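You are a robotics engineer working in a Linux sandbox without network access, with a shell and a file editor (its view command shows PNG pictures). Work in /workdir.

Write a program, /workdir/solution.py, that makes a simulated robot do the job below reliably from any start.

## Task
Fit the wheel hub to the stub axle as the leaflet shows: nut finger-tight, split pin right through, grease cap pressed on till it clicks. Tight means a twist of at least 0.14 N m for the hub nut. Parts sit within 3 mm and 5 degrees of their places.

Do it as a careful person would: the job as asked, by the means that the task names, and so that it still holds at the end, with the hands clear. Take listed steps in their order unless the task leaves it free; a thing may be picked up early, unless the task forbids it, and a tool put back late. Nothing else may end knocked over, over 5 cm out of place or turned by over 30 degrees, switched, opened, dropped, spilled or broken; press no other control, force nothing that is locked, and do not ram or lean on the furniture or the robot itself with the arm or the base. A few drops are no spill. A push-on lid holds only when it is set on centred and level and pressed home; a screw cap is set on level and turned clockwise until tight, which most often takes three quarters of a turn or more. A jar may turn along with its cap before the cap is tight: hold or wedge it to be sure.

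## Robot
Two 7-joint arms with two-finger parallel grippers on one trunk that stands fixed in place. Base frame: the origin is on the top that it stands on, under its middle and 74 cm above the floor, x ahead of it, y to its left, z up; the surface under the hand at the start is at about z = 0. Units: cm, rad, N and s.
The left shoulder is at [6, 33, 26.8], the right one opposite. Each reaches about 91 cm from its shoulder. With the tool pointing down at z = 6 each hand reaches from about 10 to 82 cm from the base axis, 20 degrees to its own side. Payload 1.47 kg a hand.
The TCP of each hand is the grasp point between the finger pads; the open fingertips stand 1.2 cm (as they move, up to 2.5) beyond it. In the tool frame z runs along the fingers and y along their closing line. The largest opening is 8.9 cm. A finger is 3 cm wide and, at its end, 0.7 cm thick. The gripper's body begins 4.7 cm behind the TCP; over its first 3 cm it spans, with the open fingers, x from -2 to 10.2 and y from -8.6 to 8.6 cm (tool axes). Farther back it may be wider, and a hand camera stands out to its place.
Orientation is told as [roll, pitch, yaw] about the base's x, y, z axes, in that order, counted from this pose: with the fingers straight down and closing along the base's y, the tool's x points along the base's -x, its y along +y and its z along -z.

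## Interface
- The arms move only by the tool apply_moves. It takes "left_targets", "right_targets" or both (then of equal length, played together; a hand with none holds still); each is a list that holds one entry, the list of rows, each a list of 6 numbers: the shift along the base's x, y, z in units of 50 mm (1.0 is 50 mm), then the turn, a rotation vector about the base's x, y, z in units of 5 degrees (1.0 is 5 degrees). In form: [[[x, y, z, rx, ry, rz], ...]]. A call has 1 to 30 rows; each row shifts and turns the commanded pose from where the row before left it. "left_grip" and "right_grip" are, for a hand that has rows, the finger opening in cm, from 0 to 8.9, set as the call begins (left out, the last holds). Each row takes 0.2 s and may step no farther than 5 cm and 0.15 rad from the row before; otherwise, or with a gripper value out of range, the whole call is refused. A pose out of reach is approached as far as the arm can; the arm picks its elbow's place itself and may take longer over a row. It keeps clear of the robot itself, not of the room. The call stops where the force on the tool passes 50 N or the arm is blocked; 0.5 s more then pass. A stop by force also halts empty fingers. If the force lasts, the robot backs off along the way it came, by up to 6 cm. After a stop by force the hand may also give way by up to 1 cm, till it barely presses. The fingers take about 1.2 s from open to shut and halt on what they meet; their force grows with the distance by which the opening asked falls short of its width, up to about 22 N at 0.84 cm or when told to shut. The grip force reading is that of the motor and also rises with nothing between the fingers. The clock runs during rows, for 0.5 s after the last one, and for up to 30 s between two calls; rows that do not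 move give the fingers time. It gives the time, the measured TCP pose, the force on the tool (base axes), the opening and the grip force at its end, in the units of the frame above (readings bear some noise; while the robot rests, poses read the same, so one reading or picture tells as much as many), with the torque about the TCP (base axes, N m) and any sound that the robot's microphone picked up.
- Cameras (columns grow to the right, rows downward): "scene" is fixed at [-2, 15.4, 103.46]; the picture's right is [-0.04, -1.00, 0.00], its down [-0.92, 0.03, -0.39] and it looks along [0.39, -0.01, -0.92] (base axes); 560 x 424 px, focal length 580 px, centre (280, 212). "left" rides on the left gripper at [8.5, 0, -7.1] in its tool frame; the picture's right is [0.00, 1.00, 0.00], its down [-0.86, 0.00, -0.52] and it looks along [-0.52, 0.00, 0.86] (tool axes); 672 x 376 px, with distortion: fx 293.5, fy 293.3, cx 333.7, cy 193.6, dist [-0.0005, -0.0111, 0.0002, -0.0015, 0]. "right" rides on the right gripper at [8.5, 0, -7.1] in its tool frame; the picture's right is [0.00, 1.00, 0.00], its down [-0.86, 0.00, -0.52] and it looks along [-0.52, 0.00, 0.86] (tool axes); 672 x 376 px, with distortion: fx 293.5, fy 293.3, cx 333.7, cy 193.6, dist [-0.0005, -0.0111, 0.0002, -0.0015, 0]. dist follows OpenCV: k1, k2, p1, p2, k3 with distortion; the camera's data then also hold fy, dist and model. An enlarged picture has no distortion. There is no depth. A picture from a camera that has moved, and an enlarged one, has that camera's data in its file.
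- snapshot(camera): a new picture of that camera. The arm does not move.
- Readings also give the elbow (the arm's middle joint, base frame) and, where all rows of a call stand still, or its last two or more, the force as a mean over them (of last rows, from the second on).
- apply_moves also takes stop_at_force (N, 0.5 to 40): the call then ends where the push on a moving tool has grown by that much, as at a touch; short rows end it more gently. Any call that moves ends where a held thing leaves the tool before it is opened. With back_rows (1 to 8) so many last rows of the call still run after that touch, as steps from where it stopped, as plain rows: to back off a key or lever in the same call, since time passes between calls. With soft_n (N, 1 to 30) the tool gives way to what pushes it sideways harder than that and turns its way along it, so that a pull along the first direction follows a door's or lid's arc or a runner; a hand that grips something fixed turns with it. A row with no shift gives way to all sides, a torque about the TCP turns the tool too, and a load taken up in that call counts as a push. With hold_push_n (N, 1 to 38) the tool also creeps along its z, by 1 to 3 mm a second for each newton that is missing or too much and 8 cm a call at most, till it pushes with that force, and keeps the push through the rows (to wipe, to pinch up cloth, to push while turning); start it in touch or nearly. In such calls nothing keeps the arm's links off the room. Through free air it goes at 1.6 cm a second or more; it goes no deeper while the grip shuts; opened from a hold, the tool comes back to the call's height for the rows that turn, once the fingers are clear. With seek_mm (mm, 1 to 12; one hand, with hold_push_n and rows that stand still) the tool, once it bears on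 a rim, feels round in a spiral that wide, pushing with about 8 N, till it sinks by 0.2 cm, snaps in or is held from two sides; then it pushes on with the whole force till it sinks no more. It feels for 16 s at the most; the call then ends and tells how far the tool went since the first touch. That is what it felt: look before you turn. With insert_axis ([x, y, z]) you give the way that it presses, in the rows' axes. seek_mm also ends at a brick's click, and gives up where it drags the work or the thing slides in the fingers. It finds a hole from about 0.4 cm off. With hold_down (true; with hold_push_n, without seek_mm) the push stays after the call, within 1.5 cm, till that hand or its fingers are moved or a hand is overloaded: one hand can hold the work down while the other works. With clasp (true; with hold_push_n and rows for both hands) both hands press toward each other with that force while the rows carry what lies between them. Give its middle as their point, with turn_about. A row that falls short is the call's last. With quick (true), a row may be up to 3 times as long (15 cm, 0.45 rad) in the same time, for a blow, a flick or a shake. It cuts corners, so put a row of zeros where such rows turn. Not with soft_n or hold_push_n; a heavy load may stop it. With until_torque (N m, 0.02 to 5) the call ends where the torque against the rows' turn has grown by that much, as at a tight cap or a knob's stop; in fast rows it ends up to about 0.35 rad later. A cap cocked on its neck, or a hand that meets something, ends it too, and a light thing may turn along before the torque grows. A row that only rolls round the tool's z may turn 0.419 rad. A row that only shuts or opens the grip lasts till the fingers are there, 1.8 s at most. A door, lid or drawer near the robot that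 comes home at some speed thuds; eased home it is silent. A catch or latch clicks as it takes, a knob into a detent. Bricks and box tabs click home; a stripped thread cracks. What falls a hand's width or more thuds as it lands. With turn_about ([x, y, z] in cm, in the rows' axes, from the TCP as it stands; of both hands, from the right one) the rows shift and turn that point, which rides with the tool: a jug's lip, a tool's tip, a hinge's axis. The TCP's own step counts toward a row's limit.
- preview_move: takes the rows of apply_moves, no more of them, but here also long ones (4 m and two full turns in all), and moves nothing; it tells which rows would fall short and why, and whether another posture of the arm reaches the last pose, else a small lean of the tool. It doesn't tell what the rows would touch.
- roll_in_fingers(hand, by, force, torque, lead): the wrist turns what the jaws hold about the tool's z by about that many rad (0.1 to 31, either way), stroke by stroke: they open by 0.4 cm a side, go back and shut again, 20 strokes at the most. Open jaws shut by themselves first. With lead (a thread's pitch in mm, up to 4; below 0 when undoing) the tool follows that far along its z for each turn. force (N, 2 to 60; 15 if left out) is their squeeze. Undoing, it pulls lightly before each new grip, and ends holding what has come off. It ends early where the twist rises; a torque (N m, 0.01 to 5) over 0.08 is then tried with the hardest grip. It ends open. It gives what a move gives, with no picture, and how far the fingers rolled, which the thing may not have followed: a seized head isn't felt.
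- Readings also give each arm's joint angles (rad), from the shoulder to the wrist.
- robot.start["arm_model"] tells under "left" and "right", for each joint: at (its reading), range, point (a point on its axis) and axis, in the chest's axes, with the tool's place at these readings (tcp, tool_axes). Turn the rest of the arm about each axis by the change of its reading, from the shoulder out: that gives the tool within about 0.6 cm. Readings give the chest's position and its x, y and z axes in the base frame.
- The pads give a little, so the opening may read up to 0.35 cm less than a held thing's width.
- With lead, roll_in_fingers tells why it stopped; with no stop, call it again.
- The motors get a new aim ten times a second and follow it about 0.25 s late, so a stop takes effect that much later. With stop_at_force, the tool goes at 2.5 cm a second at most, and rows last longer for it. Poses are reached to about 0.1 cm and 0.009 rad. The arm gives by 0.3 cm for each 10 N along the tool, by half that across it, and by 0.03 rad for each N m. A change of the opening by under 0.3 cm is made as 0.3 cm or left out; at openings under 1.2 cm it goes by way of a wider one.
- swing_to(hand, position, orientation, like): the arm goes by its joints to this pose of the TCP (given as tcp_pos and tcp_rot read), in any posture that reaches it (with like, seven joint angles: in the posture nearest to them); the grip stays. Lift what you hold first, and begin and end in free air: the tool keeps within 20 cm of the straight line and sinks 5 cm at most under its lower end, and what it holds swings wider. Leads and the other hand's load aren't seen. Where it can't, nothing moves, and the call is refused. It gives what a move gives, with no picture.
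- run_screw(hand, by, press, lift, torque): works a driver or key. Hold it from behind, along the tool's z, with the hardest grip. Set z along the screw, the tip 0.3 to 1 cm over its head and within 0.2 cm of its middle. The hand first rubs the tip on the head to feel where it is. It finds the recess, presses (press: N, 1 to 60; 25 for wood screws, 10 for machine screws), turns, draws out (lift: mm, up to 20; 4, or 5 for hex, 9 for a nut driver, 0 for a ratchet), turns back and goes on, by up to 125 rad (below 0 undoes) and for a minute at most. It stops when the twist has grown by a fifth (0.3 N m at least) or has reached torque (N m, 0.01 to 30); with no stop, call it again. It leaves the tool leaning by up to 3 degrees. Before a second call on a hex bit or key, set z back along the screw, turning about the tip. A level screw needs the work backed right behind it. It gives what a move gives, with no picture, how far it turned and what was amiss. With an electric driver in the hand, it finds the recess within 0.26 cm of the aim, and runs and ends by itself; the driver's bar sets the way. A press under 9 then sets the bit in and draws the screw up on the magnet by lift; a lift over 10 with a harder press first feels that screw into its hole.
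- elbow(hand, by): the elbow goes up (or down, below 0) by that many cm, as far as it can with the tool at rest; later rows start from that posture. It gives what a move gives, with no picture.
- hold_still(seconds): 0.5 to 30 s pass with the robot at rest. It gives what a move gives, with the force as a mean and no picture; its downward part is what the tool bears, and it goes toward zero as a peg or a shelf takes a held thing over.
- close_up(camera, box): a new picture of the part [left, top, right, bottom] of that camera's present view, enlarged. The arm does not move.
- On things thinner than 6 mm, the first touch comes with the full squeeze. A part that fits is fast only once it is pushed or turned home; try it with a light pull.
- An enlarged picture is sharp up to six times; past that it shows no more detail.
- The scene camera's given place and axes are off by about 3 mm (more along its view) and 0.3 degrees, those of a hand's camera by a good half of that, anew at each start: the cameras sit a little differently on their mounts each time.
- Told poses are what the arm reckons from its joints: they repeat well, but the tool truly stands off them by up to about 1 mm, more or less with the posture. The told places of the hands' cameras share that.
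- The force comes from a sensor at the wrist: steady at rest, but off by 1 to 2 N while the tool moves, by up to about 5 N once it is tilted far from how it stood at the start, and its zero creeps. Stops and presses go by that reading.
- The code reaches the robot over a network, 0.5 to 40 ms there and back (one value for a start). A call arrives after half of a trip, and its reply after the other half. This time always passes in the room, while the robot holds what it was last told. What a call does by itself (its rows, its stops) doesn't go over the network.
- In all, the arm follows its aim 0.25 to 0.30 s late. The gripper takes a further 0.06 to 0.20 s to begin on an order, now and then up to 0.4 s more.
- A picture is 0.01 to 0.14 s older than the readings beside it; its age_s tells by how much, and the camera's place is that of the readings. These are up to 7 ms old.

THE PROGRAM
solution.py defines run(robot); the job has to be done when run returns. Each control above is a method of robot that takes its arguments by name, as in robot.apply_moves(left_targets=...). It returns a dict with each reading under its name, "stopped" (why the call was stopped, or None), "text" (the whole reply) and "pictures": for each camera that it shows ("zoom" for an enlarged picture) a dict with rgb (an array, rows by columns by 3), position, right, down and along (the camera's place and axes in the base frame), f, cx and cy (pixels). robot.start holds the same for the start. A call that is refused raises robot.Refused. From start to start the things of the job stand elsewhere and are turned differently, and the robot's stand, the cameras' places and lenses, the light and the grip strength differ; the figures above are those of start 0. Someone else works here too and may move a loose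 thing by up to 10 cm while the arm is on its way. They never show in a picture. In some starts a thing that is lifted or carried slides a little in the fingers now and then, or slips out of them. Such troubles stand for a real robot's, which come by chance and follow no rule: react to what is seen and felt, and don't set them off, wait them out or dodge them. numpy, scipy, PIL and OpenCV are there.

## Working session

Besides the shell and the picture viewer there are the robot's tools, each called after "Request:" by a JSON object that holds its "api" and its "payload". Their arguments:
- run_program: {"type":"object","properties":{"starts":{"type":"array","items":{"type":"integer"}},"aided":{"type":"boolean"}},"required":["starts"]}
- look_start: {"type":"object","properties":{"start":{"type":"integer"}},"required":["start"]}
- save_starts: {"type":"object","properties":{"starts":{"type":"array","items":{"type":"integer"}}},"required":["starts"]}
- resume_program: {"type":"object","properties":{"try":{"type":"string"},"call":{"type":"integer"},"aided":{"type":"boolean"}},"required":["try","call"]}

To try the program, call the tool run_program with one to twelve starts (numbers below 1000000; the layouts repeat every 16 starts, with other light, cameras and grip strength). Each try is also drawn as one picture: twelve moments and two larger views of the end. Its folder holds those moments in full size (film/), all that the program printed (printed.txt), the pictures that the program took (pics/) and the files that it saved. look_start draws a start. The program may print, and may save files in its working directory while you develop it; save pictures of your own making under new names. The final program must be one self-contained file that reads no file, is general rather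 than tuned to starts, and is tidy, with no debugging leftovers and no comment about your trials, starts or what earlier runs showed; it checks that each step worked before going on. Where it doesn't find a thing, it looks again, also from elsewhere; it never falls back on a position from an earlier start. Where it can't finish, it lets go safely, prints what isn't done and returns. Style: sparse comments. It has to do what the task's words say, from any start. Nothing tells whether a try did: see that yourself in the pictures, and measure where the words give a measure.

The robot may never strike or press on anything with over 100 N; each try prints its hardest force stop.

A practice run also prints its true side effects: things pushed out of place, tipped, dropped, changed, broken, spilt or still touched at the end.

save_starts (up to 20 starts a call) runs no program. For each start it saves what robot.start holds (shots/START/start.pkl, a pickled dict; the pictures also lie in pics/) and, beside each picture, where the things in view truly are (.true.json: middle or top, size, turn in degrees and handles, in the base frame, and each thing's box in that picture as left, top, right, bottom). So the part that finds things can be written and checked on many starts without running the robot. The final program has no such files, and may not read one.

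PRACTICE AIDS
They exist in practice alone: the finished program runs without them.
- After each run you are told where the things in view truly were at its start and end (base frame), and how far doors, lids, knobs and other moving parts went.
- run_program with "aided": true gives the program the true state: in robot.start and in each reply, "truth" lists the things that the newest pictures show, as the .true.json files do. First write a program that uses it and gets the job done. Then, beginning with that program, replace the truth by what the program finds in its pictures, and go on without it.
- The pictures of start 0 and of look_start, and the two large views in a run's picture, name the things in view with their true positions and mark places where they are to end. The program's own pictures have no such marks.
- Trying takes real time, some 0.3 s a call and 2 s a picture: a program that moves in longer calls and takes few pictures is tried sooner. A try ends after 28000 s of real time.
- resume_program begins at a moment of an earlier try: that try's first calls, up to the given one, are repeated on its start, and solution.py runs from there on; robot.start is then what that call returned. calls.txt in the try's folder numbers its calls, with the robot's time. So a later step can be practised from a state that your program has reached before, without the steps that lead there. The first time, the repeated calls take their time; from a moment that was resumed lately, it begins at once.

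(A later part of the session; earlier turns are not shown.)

```bash
cd /workdir && ls && wc -l src/*.py && cat mk.sh && cat src/a_geom.py src/b_view.py
```

```text
dev
mk.sh
pics
runs
shots
solution.py
src
src_bak1
src_bak2
src_bak3
src_bak4
start0
tmp
    86 src/a_geom.py
   227 src/b_view.py
   212 src/c_parts.py
   114 src/d_find.py
   103 src/d_stray.py
   101 src/e_room.py
   227 src/f_arm.py
   213 src/g_bench.py
   309 src/h_job.py
   240 src/h_stray.py
   322 src/i_job.py
  2154 total
#!/bin/bash
cd /workdir; cat src/*.py "$@" > solution.py; python3 -c "import ast;ast.parse(open('solution.py').read())"
"""Fits a wheel hub to a stub axle. Units: cm, rad, N."""
from contextlib import suppress
from dataclasses import dataclass
from functools import partial
from itertools import product

import cv2
import numpy as np
from scipy import ndimage
from scipy.optimize import least_squares
from scipy.spatial.transform import Rotation

PI = np.pi
UP = np.array([0.0, 0.0, 1.0])
TOOL_DOWN = np.diag([-1.0, 1.0, -1.0])


class Trouble(Exception):
    """A step did not work."""


class Dropped(Trouble):
    """A part has left the hand."""


class HeldUp(Trouble):
    """An arm did not get where it was sent."""


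class Lost(Trouble):
    """A part is nowhere to be seen."""


# ---------------------------------------------------------------- geometry

def wrap(angle, period=2 * PI):
    return (angle + period / 2) % period - period / 2


def heading(angle):
    return np.array([np.cos(angle), np.sin(angle), 0.0])


def bearing(vector):
    return float(np.arctan2(vector[1], vector[0]))


def flat(vector):
    return float(np.hypot(vector[0], vector[1]))


def unit(vector):
    return vector / (np.linalg.norm(vector) + 1e-9)


def angle_about(axis, start, end):
    return float(np.arctan2(axis @ np.cross(start, end), start @ end))


def at_height(point, z):
    return np.array([point[0], point[1], z], float)


def turned(vector):
    return Rotation.from_rotvec(vector).as_matrix()


def turn_between(start, end):
    return Rotation.from_matrix(end @ start.T).as_rotvec()


def tool_axes(yaw, lean=0.0):
    """Fingers down, the camera looking along yaw; a lean above 0 lowers the camera's side."""
    return turned(UP * yaw) @ turned([0.0, -lean, 0.0]) @ TOOL_DOWN


def yaw_and_lean(axes):
    yaw = bearing(axes[:, 1]) - PI / 2
    return yaw, float(np.arctan2(axes[:, 2] @ heading(yaw), -axes[2, 2]))


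def tip_reach(opening):
    """How far the fingertips stand beyond the TCP."""
    return np.sqrt(5.5 ** 2 - (opening / 2 - 0.9) ** 2) - 2.98


# ---------------------------------------------------------------- pictures

BENCH_TINT = np.array([0.30, 0.22])


def camera_pose(picture):
    axes = np.array([picture["right"], picture["down"], picture["along"]], float).T
    return np.array(picture["position"], float), Rotation.from_matrix(axes).as_matrix()


def tints(rgb):
    """Green over red and green over blue, as logarithms: these hardly change with the light."""
    logs = np.log(cv2.GaussianBlur(rgb.astype(np.float32), (0, 0), 1.0) + 4)
    return logs[..., 1:2] - logs[..., ::2]


def bench_tint(rgb):
    """The tint of the bench's green top as this camera shows it."""
    seen, tint = tints(rgb).reshape(-1, 2), BENCH_TINT
    for within in (0.18, 0.12, 0.08):
        near = seen[np.linalg.norm(seen - tint, axis=1) < within]
        if len(near) > 2000:
            tint = np.median(near, 0)
    return tint


class View:
    """A picture with its camera; offset is the known error of the camera's mount."""

    def __init__(self, picture, pose=None, offset=np.zeros(6), bench=BENCH_TINT):
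        self.rgb = np.ascontiguousarray(picture["rgb"])
        self.sort_colours(bench)
        self.told_place, self.told_axes = pose or camera_pose(picture)
        self.focal = np.array([picture["f"], picture.get("fy", picture["f"])], float)
        self.middle = np.array([picture["cx"], picture["cy"]], float) - 0.5
        self.dist = picture.get("dist", np.zeros(5))
        self.size = np.array(self.rgb.shape[1::-1])
        self.smoothed = {}
        self.correct(offset)

    def sort_colours(self, bench):
        """Marks the bare bench and the blue parts rest."""
        self.tint = tints(self.rgb) - bench + BENCH_TINT
        green = np.linalg.norm(self.tint - BENCH_TINT, axis=-1) < 0.13
        self.light = self.rgb[..., 1] / (np.median(self.rgb[green, 1]) if green.sum() > 100 else 140)
        self.bare = green & (self.light > 0.45)
        self.blue = (self.tint[..., 0] > 0.25) & (self.tint[..., 1] < -0.22)

    def correct(self, offset):
        self.place = self.told_place + self.told_axes @ offset[:3]
        self.axes = self.told_axes @ turned(offset[3:])

    def project(self, points):
        local = (np.asarray(points, float) - self.place) @ self.axes
        depth = np.maximum(local[..., 2], 1e-3)
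        x, y = local[..., 0] / depth, local[..., 1] / depth
        if np.any(self.dist):
            k1, k2, p1, p2 = self.dist[:4]
            r2 = np.minimum(x * x + y * y, 3.0)
            gain = 1 + k1 * r2 + k2 * r2 * r2
            x, y = (x * gain + 2 * p1 * x * y + p2 * (r2 + 2 * x * x),
                    y * gain + 2 * p2 * x * y + p1 * (r2 + 2 * y * y))
        return np.stack([x, y], -1) * self.focal + self.middle

    def rays(self, pixels):
        xy = (np.asarray(pixels, float) - self.middle) / self.focal
        return np.concatenate([xy, np.ones_like(xy[..., :1])], -1) @ self.axes.T

    def onto(self, pixels, z):
        rays = self.rays(pixels)
        return self.place + rays * (z - self.place[2]) / rays[..., 2:]

    def holds(self, pixels, margin=1):
        return ((pixels >= margin) & (pixels <= self.size - 1 - margin)).all(-1)

    def scale(self, point):
        """Pixels to a cm at that point."""
        return self.focal[0] / ((np.asarray(point) - self.place) @ self.axes[:, 2])

    def prospect(self, point):
        """How well the point shows: large near the camera, 0 at the picture's border."""
        pixel = self.project(point)
        return self.scale(point) * np.clip(min(pixel.min(), (self.size - pixel).min()) / 40, 0, 1)

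    def sample(self, pixels, blur=0.8):
        """Colours at the pixels, on a scale that weighs dark and bright edges alike."""
        blur = round(blur, 1)
        if blur not in self.smoothed:
            self.smoothed[blur] = cv2.GaussianBlur(np.sqrt(self.rgb.astype(np.float32) + 8), (0, 0), blur)
        return read_off(self.smoothed[blur], pixels)

    def lookup(self, image, points):
        """The image's values where the points show; 0 outside the picture."""
        pixels = self.project(points)
        return read_off(image.astype(np.float32), pixels) * self.holds(pixels)


def read_off(image, pixels):
    grid = np.clip(pixels, -1e4, 1e4).reshape(-1, pixels.shape[-2], 2).astype(np.float32)
    values = [cv2.remap(image, grid[first:first + 30000], None, cv2.INTER_LINEAR, borderMode=cv2.BORDER_REPLICATE)
              for first in range(0, len(grid), 30000)]
    return np.concatenate(values).reshape(pixels.shape[:-1] + image.shape[2:])


@dataclass
class Outline:
    """Points on a thing's edges in its own frame, each with the edge's direction."""
    points: np.ndarray
    tangents: np.ndarray

    def placed(self, view, origin, axes=np.eye(3)):
        """Where the points show in the picture, and the edges' normals there."""
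        points = origin + self.points @ axes.T
        pixels = view.project(points)
        along = view.project(points + 0.01 * self.tangents @ axes.T) - pixels
        along /= np.linalg.norm(along, axis=-1, keepdims=True) + 1e-9
        return pixels, along[..., ::-1] * [1, -1]

    def pick(self, keep):
        return Outline(self.points[keep], self.tangents[keep])

    def __add__(self, other):
        return Outline(np.vstack([self.points, other.points]), np.vstack([self.tangents, other.tangents]))


def circles(rims, facing=0.0, count=None):
    """rims: (radius, height, side); side 1 or -1 keeps the arc towards or away from the facing."""
    points, tangents = [], []
    for radius, z, side in rims:
        angles = np.linspace(0, 2 * PI, count or int(np.clip(45 * radius, 16, 72)), endpoint=False)
        angles = angles[side * np.cos(angles) >= 0.25 * abs(side)] + facing
        points.append(np.c_[radius * np.cos(angles), radius * np.sin(angles), np.full(len(angles), z)])
        tangents.append(np.c_[-np.sin(angles), np.cos(angles), np.zeros(len(angles))])
    return Outline(np.vstack(points), np.vstack(tangents))


def segments(ends, step=0.1):
    points, tangents = [], []
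    for a, b in np.asarray(ends, float):
        length = np.linalg.norm(b - a)
        share = np.linspace(0, 1, max(2, int(length / step) + 1))[:, None]
        points.append(a + share * (b - a))
        tangents.append(np.tile((b - a) / length, (len(share), 1)))
    return Outline(np.vstack(points), np.vstack(tangents))


def contrast(view, pixels, normals, width):
    """How much like an edge each point looks, from 0 to 1; width is in pixels."""
    step = view.sample(pixels + normals * width, width * 0.6) - view.sample(pixels - normals * width, width * 0.6)
    strength = np.linalg.norm(step, axis=-1) * view.holds(pixels)
    return strength / (strength + 1.2)


def search(view, outline, origins, width, axes=np.eye(3)):
    """The mean contrast along the outline for each of the origins."""
    origins = np.asarray(origins, float)
    normals = outline.placed(view, origins.mean(0), axes)[1]
    pixels = view.project(origins[:, None] + outline.points @ axes.T)
    return contrast(view, pixels, normals, max(0.8, width * view.scale(origins.mean(0)))).mean(1)


def best_pose(views, outline, origins, yaws, width):
    """The score, origin and yaw at which the outline lies best on edges."""
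    scores = np.array([sum(search(view, outline, origins, width, turned(UP * yaw)) for view in views) for yaw in yaws])
    row, column = np.unravel_index(scores.argmax(), scores.shape)
    return scores.max() / len(views), origins[column], yaws[row]


def lattice(centre, span, step, first=(1, 0, 0), second=(0, 1, 0)):
    a, b = np.meshgrid(*(np.arange(-s, s + step / 2, step) for s in np.broadcast_to(span, 2)))
    return centre + np.outer(a, first) + np.outer(b, second)


def edges_near(view, pixels, normals, reach):
    """For each point the edge nearest to it along its normal, and that edge's weight."""
    offsets = np.arange(-np.ceil(2 * reach) - 1.5, np.ceil(2 * reach) + 1.75, 0.5)
    line = pixels[:, None] + normals[:, None] * offsets[:, None]
    beside = normals[:, None, ::-1] * [1.5, -1.5]
    colours = (view.sample(line - beside) + view.sample(line) + view.sample(line + beside)) / 3
    slope = np.linalg.norm(colours[:, 2:] - colours[:, :-2], axis=-1)
    left, middle, right = slope[:, :-2], slope[:, 1:-1], slope[:, 2:]
    offsets = offsets[2:-2]
    worth = ((middle >= left) & (middle > right)) * middle / (middle + 0.5) * np.exp(-0.5 * (offsets / reach) ** 2)
    best = worth.argmax(1)
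    left, middle, right = (v[np.arange(len(best)), best] for v in (left, middle, right))
    shift = offsets[best] + 0.25 * (left - right) / np.minimum(left - 2 * middle + right, -1e-6)
    weight = np.clip((middle - 0.07) / 0.3, 0, 1) * (worth.max(1) > 0) * view.holds(pixels, 3)
    return pixels + normals * np.where(weight > 0, shift, 0)[:, None], weight


def fit(sights, pose, spread, reaches=(0.08, 0.05, 0.03, 0.02)):
    """Fits pose(values) -> (origin, axes) to the edges in the sights, each a view with the outline to look for.

    spread is how far each value may stray from 0."""
    values = np.zeros(len(spread))
    for reach in reaches:
        matches, weights = [], []
        for view, outline in sights:
            within = max(reach * view.scale(pose(values)[0]), 1.0)
            pixels, normals = outline.placed(view, *pose(values))
            found, weight = edges_near(view, pixels, normals, within)
            matches.append((view, outline.points, found, normals / (0.5 * within)))
            weights.append(weight)
        weight = np.concatenate(weights)

        def misses(v):
            origin, axes = pose(v)
            return np.concatenate([((view.project(origin + points @ axes.T) - found) * normals).sum(1)
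                                   for view, points, found, normals in matches])

        for _ in range(4):
            miss = misses(values)
            slopes = np.array([(misses(values + d) - miss) / 1e-4 for d in np.eye(len(values)) * 1e-4]).T
            trust = 0.15 * weight / (1 + miss ** 2)
            normal = slopes.T @ (slopes * trust[:, None]) + np.diag(1 / np.square(spread))
            values = values - np.linalg.solve(normal, slopes.T @ (trust * miss) + values / np.square(spread))
    return values


def sharpness(view, outline, origin, axes):
    """The share of the outline that lies on edges which run along it."""
    pixels, normals = outline.placed(view, origin, axes)
    close = max(0.04 * view.scale(origin + axes @ outline.points.mean(0)), 1.2)
    found, weight = edges_near(view, pixels, normals, close)
    across = contrast(view, found, normals, 1.2)
    along = contrast(view, found, normals[:, ::-1] * [1, -1], 1.2)
    return float(np.mean(weight * (np.linalg.norm(found - pixels, axis=1) < close) * (across > 2 * along)))
```

```bash
cd /workdir && cat src/c_parts.py src/d_find.py
```

```text
# ---------------------------------------------------------------- the parts

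@dataclass(eq=False)
class Kind:
    """A part. Radii and heights are taken from the middle of its foot."""
    name: str
    profile: list                   # outer corners (radius, height)
    rims: list                      # round edges, as circles() takes them
    face: list                      # circles (radius, height) on its upper side
    colour: tuple                   # bounds of that side's two tints and of its brightness
    width: float                    # where the fingers take it
    tips: tuple                     # between which heights the fingertips may lie
    seat: float                     # height of its foot on the axle
    astride: float = 2.3            # opening at which the fingertips pass the axle and land on its top
    marks: Outline = None           # edges that show how it is turned
    period: float = 0.0             # turn after which it looks the same
    squeeze: float = 0.0            # opening that is asked for to hold it
    flanks: Outline = None          # straight edges that show from their own side only
    waist: float = 0.0              # height at which it is taken when it lies askew
    on_side: float = PI / 2         # its tilt when it lies on its side
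    underside: list = None          # circles (radius, height) on its lower side, where that differs from the upper

    @property
    def radius(self):
        return max(radius for radius, _ in self.profile)

    @property
    def height(self):
        return max(z for _, z in self.profile)

    @property
    def centre(self):
        return np.array([EYE_TO_MIDDLE * (self is PIN), 0, self.height / 2])

    @property
    def hull(self):
        points = circles([(radius, z, 0) for radius, z in self.profile], count=16).points
        return np.vstack([points, LEGS.points[::6]]) if self is PIN else points

    def outline(self, view, foot, axes=np.eye(3)):
        facing = bearing((view.place - foot) @ axes)
        outline = circles(self.rims, facing)
        if self.flanks:
            outline += self.flanks.pick(np.cross(UP, self.flanks.tangents) @ heading(facing) > 0.3)
        return outline + self.marks if self.marks else outline


def bevelled(inner, outer, z):
    """The edges of a flat ring-shaped face with bevels on both sides."""
    return [(inner, z, 0), (outer, z, 0), (inner - 0.05, z - 0.05, -1), (outer + 0.045, z - 0.045, 1)]


def polygon(corners):
    return list(zip(corners, np.roll(corners, 1, 0)))


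def repeated(outline, count):
    turns = [turned(UP * 2 * PI * k / count) for k in range(count)]
    return Outline(np.vstack([outline.points @ t.T for t in turns]), np.vstack([outline.tangents @ t.T for t in turns]))


STUD_CIRCLE, STUD_TOP = 4.85, 5.3
STUD = circles([(0.5, STUD_TOP, 0)], count=16)
STUDS = repeated(Outline(STUD.points + STUD_CIRCLE * heading(PI / 4), STUD.tangents), 4)
FLATS = repeated(segments([[(-0.58, 1.13, 1.0), (0.58, 1.13, 1.0)]]), 6)
FLANKS = repeated(segments([[(-0.62, 1.2, z), (0.62, 1.2, z)] for z in (0.93, 0.07)]), 6)
POSTS = repeated(segments(polygon([(x, y, 1.7) for x, y in ((-0.19, 0.9), (0.19, 0.9), (0.19, 1.09), (-0.19, 1.09))])), 6)
LEGS = segments([[(0.55, side, 0.15), (3.45, side, 0.15)] for side in (-0.15, 0.15)], 0.08)
STEEL, BLACK = ((-0.15, -0.15, 0.5), (0.12, 0.4, 9)), ((-0.15, -0.2, 0), (0.18, 0.25, 0.85))
BRASS, BROWN = ((-0.3, -0.1, 0.5), (0.1, 1.3, 9)), ((-0.6, 0, 0.2), (-0.15, 0.4, 1.0))
ORANGE = (-1, 0.4, 0.4), (-0.2, 1.5, 9)

SEAL = Kind("grease seal", [(2.8, 0), (2.8, 0.7)], bevelled(2.2, 2.75, 0.7) + [(2.8, 0.03, 1), (2.14, 0.03, -1)],
            [(2.47, 0.7)], BROWN, width=5.6, tips=(0, 0.3), seat=4.2, astride=4.5, squeeze=4.0, waist=0.35)
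LARGE = Kind("large bearing", [(2.45, 0), (2.06, 1.5)], bevelled(1.42, 2.02, 1.5) + [(1.67, 1.5, 0)],
             [(1.85, 1.5)], BRASS, width=4.8, tips=(0, 0.3), seat=5.0,
             waist=0.1, on_side=1.82, underside=[(1.38, 0), (1.96, 0)])
SPACER = Kind("bearing spacer", [(1.71, 0), (1.71, 2.3)], bevelled(1.43, 1.67, 2.3) + [(1.71, 0.03, 1)],
              [(1.55, 2.3)], BLACK, width=3.4, tips=(0.5, 1.5), seat=6.5, waist=1.15)
HUB = Kind("wheel hub", [(2.9, 0), (2.9, 2.55), (5.7, 2.55), (5.7, 3.15), (2.58, 3.15), (2.58, 5.4)],
           [(2.06, 5.4, 0), (2.49, 5.4, 0), (2.58, 5.3, 1), (5.68, 3.15, 0)],
           [(2.28, 5.4), (5.4, 3.15)], STEEL, width=5.16, tips=(3.35, 4.0), seat=5.05, astride=4.1,
           marks=STUDS, period=PI / 2, waist=4.4, underside=[(2.5, 0)])
SMALL = Kind("small bearing", [(1.6, 0), (2.0, 1.4)], bevelled(1.02, 1.94, 1.4) + [(1.56, 1.4, 0)],
             [(1.75, 1.4)], BRASS, width=4.0, tips=(0.45, 1.0), seat=8.8,
             waist=1.3, on_side=1.3, underside=[(1.0, 0), (1.3, 0)])
WASHER = Kind("thrust washer", [(1.8, 0), (1.8, 0.5)], bevelled(0.9, 1.75, 0.5),
              [(1.1, 0.5), (1.55, 0.5)], STEEL, width=3.6, tips=(0.07, 0.27), seat=10.2, waist=0.25)
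NUT = Kind("hub nut", [(1.39, 0), (1.39, 1.0)], [(0.825, 1.0, 0)],
           [(0.98, 1.0)], STEEL, width=2.4, tips=(0.1, 0.65), seat=11.6, astride=1.9,
           marks=FLATS, period=PI / 3, flanks=FLANKS, waist=0.5)
LOCK = Kind("nut lock", [(1.66, 0), (1.66, 0.87), (1.1, 0.87), (1.1, 1.7)],
            [(0.88, 0.87, 0), (1.59, 0.87, 0), (1.65, 0.03, 1)],
            [(1.38, 0.87)], BRASS, width=3.3, tips=(0.1, 0.55), seat=11.0, marks=POSTS, period=PI / 3,
            waist=0.45, underside=[(1.48, 0), (0.88, 0.72)])
PIN = Kind("split pin", [(0.52, 0), (0.52, 0.3)], [(0.5, 0.15, 0), (0.25, 0.15, 0)],
           [(0.38, 0.2)], STEEL, width=1.0, tips=(0, 0.06), seat=12.05, marks=LEGS, period=2 * PI, waist=0.15)
RING = Kind("centring ring", [(2.95, 0), (2.95, 1.0)], bevelled(2.68, 2.9, 1.0) + [(2.95, 0.03, 1)],
            [(2.79, 1.0)], ORANGE, width=5.9, tips=(0.1, 0.55), seat=8.15, astride=5.45, waist=0.5)
CAP = Kind("grease cap", [(2.8, 0), (2.8, 0.85), (2.42, 0.85), (2.42, 3.56), (2.08, 3.9)],
           [(2.08, 3.9, 0), (2.4, 3.56, 1), (2.78, 0.85, 1)],
           [(0.7, 3.9), (1.7, 3.9)], STEEL, width=4.85, tips=(1.5, 2.5), seat=9.8, astride=2.6,
           waist=0.45, on_side=1.71, underside=[(2.67, 0)])
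ORDER = [SEAL, LARGE, SPACER, HUB, SMALL, WASHER, NUT, LOCK, PIN, RING, CAP]
RIB_TOP, EYE_TO_MIDDLE = 1.3, 1.55


@dataclass
class Thing:
    kind: Kind
    foot: np.ndarray
    yaw: float = 0.0
    quality: float = 0.0
    tilt: tuple = (0.0, 0.0, 0.0)   # as a rotation vector

    @classmethod
    def posed(cls, kind, foot, axes, quality):
        level = np.cross(UP, axes[:, 2])
        tilt = np.arctan2(flat(level), axes[2, 2]) * heading(bearing(level))
        return cls(kind, foot, bearing(turned(-tilt) @ axes[:, 0]), quality, tilt)

    @property
    def axes(self):
        return turned(self.tilt) @ turned(UP * self.yaw)

    @property
    def up(self):
        return self.axes[:, 2]

    @property
    def centre(self):
        return self.foot + self.axes @ self.kind.centre

    @property
    def middle(self):
        return self.foot + EYE_TO_MIDDLE * heading(self.yaw) * (self.kind is PIN)

    @property
    def radius(self):
        return self.kind.radius + EYE_TO_MIDDLE * (self.kind is PIN)


def stands_out(view, kind, feet):
    """For each of the feet, how well the part would cover what is not ground and leave the ground round it."""
    ground = view.bare | view.blue
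    profile, sides = np.array(kind.profile), circles([(1, 0, 0)], count=16).points
    away = feet.mean(0) - view.place
    outermost = (profile[:, :1] - profile[:, 1:] * (sides @ away) / away[2]).argmax(0)
    around = sides * (profile[outermost, :1] + 0.3) + profile[outermost, 1:] * UP
    face = circles([(radius, z, 0) for radius, z in kind.face], count=16).points
    return view.lookup(~ground, feet[:, None] + face).mean(1) ** 2 * (0.3 + view.lookup(ground, feet[:, None] + around).mean(1))


def place_rims(view, rims, guess, span):
    """The foot of an upright round thing near the guess."""
    facing = bearing(view.place - guess)
    coarse = circles(rims, facing, 36)
    for reach, step in ((span, 0.12), (0.15, 0.04)):
        origins = lattice(guess, reach, step)
        guess = origins[search(view, coarse, origins, step * 0.6).argmax()]
    return guess


def settle(view, kind, guess, rise=0.03):
    """Fits the part to the picture, upright and near the guess; rise is how unsure its height is."""
    foot, yaw = place_rims(view, kind.rims, guess, 0.24), 0.0
    if kind.marks:
        yaws = np.arange(0, kind.period, 0.08 / np.linalg.norm(kind.marks.points[:, :2], axis=1).max())
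        yaw = best_pose([view], kind.marks, foot[None], yaws, 0.06)[2]
    outline = kind.outline(view, foot, turned(UP * yaw))
    values = fit([(view, outline)], lambda v: (foot + v[:3], turned(UP * (yaw + v[3]))),
                 [1, 1, rise, 0.2 if kind.marks else 1e-4])
    foot, yaw = foot + values[:3], yaw + values[3]
    return Thing(kind, foot, yaw, sharpness(view, outline, foot, turned(UP * yaw)))


def locate(view, kind, feet, rise=0.03):
    """The part where it fits best, with its foot at one of these places."""
    cover = stands_out(view, kind, feet)
    likely = np.argsort(-cover)[:400]
    feet, cover = feet[likely], cover[likely]
    scores = cover * search(view, circles(kind.rims, bearing(view.place - feet[0]), 36), feet, 0.1)
    things = []
    for _ in range(6 if kind is PIN else 2):
        things.append(settle(view, kind, feet[scores.argmax()], rise))
        scores[np.linalg.norm(feet - feet[scores.argmax()], axis=1) < 0.4] = 0
    for thing in things:
        thing.quality *= min(1.0, stands_out(view, kind, thing.foot[None])[0]) * (1.0 if coloured(view, thing) else 0.5)
    return max(things, key=lambda thing: thing.quality)


def coloured(view, thing):
    face = thing.foot + circles([(radius, z, 0) for radius, z in thing.kind.face], count=16).points
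    colour = [np.median(view.lookup(image, face)) for image in (view.tint[..., 0], view.tint[..., 1], view.light)]
    return np.all(np.clip(colour, *thing.kind.colour) == colour)


def on_rest(view, thing):
    return view.lookup(view.blue, thing.middle + circles([(thing.radius + 0.2, 0, 0)], count=24).points).mean() > 0.25


def recognise(view, kind, place, span, rise=0.03):
    """The part as it lies on the bench or on the parts rest, within span of the place."""
    thing = locate(view, kind, lattice(at_height(place, 0), span, 0.2), rise)
    if view.blue.mean() > 0.005:
        thing.quality *= not on_rest(view, thing)
        raised = locate(view, kind, lattice(at_height(place, RIB_TOP), span, 0.2), rise)
        if raised.quality > thing.quality and on_rest(view, raised):
            return raised
    return thing


# ---------------------------------------------------------------- the axle and the leaflet

def rectangle(half_x, half_y, z, corner=0.0):
    x, y = half_x - corner, half_y - corner
    return [[(s * half_x, -y, z), (s * half_x, y, z)] for s in (1, -1)] + \
           [[(-x, s * half_y, z), (x, s * half_y, z)] for s in (1, -1)]


AXLE_TOP, HOLE_HEIGHT = 13.0, 12.37
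AXLE_RIMS = [(0.7, AXLE_TOP, 0), (2.03, 5.0, 1)]
DARK_PLATE, BASE_PLATE = rectangle(4.5, 4.9, 4.18, 1.6), rectangle(5.93, 5.93, 0.7, 0.2)
LEAFLET_HALF_WIDTH, LEAFLET_HALF_DEPTH, LEAFLET_HEIGHT = 21.0, 9.65, 26.5


def plate_candidates(views):
    """Places where something dark grey, of the size of the axle's plate, stands on the bench."""
    grid = lattice(np.array([45.0, 0, 0]), (45, 85), 1.0)
    plate, around = circles([(3, 4.2, 0), (4.2, 4.2, 0)], count=12), circles([(10, 0, 0), (13, 0, 0)], count=12)
    score = 0
    for view in views:
        grey = (np.linalg.norm(view.tint - [0, -0.08], axis=-1) < 0.16) & (view.light > 0.25) & (view.light < 1.1)
        score = score + (view.lookup(grey, grid[:, None] + plate.points).mean(1)
                         * np.minimum(view.lookup(view.bare, grid[:, None] + around.points).mean(1), 0.4))
    for _ in range(4):
        best = grid[score.argmax()]
        if score.max() > 0.08:
            yield best
        score[np.linalg.norm(grid - best, axis=1) < 7] = 0


def fit_axle(view, guess):
    """The axle's foot, the direction of its cross hole, and how well plate and shaft fit."""
    coarse = segments(DARK_PLATE + BASE_PLATE, 0.8)
    _, foot, yaw = best_pose([view], coarse, lattice(guess, 2.5, 0.25), np.arange(0, PI, 0.06), 0.2)
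    fits = []
    for start in (yaw, yaw + PI / 2):
        facing = bearing(view.place - foot) - start
        outline = segments(DARK_PLATE, 0.15) + segments(BASE_PLATE, 0.4) + circles(AXLE_RIMS, facing)
        values = fit([(view, outline)], lambda v: (foot + [v[0], v[1], 0], turned(UP * (start + v[2]))), [1, 1, 0.2],
                     (0.3, 0.15, 0.07, 0.04))
        found, turn = foot + [values[0], values[1], 0], start + values[2]
        fits.append((search(view, outline, [found], 0.07, turned(UP * turn))[0], found, turn))
    quality, foot, yaw = max(fits, key=lambda entry: entry[0])
    return foot, yaw, quality


def axle_in(view, axle):
    """The axle's foot as this picture has it, which takes out the small error of the arm's present posture."""
    top = circles(AXLE_RIMS[:1])
    shift = fit([(view, top)], lambda v: (axle + [v[0], v[1], 0], np.eye(3)), [0.1, 0.1], (0.07, 0.04, 0.02))
    found = axle + [shift[0], shift[1], 0]
    return found if sharpness(view, top, found, np.eye(3)) > 0.4 else axle


def on_leaflet(across, up):
    """Points on the leaflet's face in its own frame, whose x points out of its front."""
    across, up = np.broadcast_arrays(across, up)
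    return np.stack([LEAFLET_HALF_DEPTH * (1 - up), LEAFLET_HALF_WIDTH * across, LEAFLET_HEIGHT * up], -1).reshape(-1, 3)


def fit_leaflet(views, axle):
    """The leaflet's middle, the way that it faces, and how well it fits."""
    corners = on_leaflet(np.array([-1, 1, 1, -1]), np.array([0, 0, 1, 1]))
    border = segments(polygon(corners), 2.0)
    inside = on_leaflet(np.linspace(-0.92, 0.92, 7)[:, None], np.array([0.06, 0.3, 0.6, 0.93]))
    before = on_leaflet(np.linspace(-0.9, 0.9, 9), 0) + [1.5, 0, 0]
    paper = [np.linalg.norm(view.tint - [-0.03, 0.08], axis=-1) < 0.15 for view in views]
    best = (0, None, None)
    for facing in np.arange(0, 2 * PI, 0.07):
        axes = turned(UP * facing)
        middles = lattice(axle - 34 * axes[:, 0], (22, 30), 1.5, axes[:, 0], axes[:, 1])
        scores = sum(view.lookup(mask, middles[:, None] + inside @ axes.T).mean(1)
                     * view.lookup(view.bare, middles[:, None] + before @ axes.T).mean(1)
                     for view, mask in zip(views, paper))
        best = max(best, (scores.max(), middles[scores.argmax()], facing), key=lambda entry: entry[0])
    cover, middle, facing = best
    if middle is None:
        return None, None, 0
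    for span, step in ((4, 0.6), (0.6, 0.2)):
        edges, middle, facing = best_pose(views, border, lattice(middle, span, step),
                                          facing + np.arange(-5, 6) * step / 25, step)
    return middle, facing, edges * cover / len(views)


def adjust(views, axle, hole, covered_by):
    """From views of the axle: the error of the camera's mount, the axle's foot, and a correction to its turn.

    covered_by holds the rims of the uppermost part on the axle, if there is one."""
    rims = AXLE_RIMS[:1] + covered_by if covered_by else AXLE_RIMS
    feet = [place_rims(view, rims, axle, 0.6 if covered_by else 1.3) for view in views]
    values = np.r_[np.zeros(6), np.median(feet, 0)[:2], axle[2], 0]
    start, spread = values.copy(), np.array([0.2] * 3 + [0.004] * 3 + [2, 2, 0.002, 0.05])
    for reach in (0.06, 0.03):
        seen = []
        for view, foot in zip(views, feet):
            outline = (circles(AXLE_RIMS[:1]) if covered_by else
                       circles(AXLE_RIMS, bearing(view.place - foot) - hole) + segments(DARK_PLATE, 0.5))
            pixels, normals = outline.placed(view, foot, turned(UP * (hole + values[9])))
            found, weight = edges_near(view, pixels, normals, reach * view.scale(foot + 9 * UP))
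            seen.append((view, outline.points, found, normals * weight[:, None] * 10 / view.scale(foot + 9 * UP)))

        def misses(v):
            out = [(v - start) / spread]
            for view, points, found, normals in seen:
                view.correct(v[:6])
                out.append(((view.project(v[6:9] + points @ turned(UP * (hole + v[9])).T) - found) * normals).sum(1))
            return np.concatenate(out)

        values = least_squares(misses, values, loss="soft_l1", f_scale=0.5, x_scale=spread).x
        misses(values)
        feet = [values[6:9]] * len(views)
    return values[:6], values[6:9], values[9]
```

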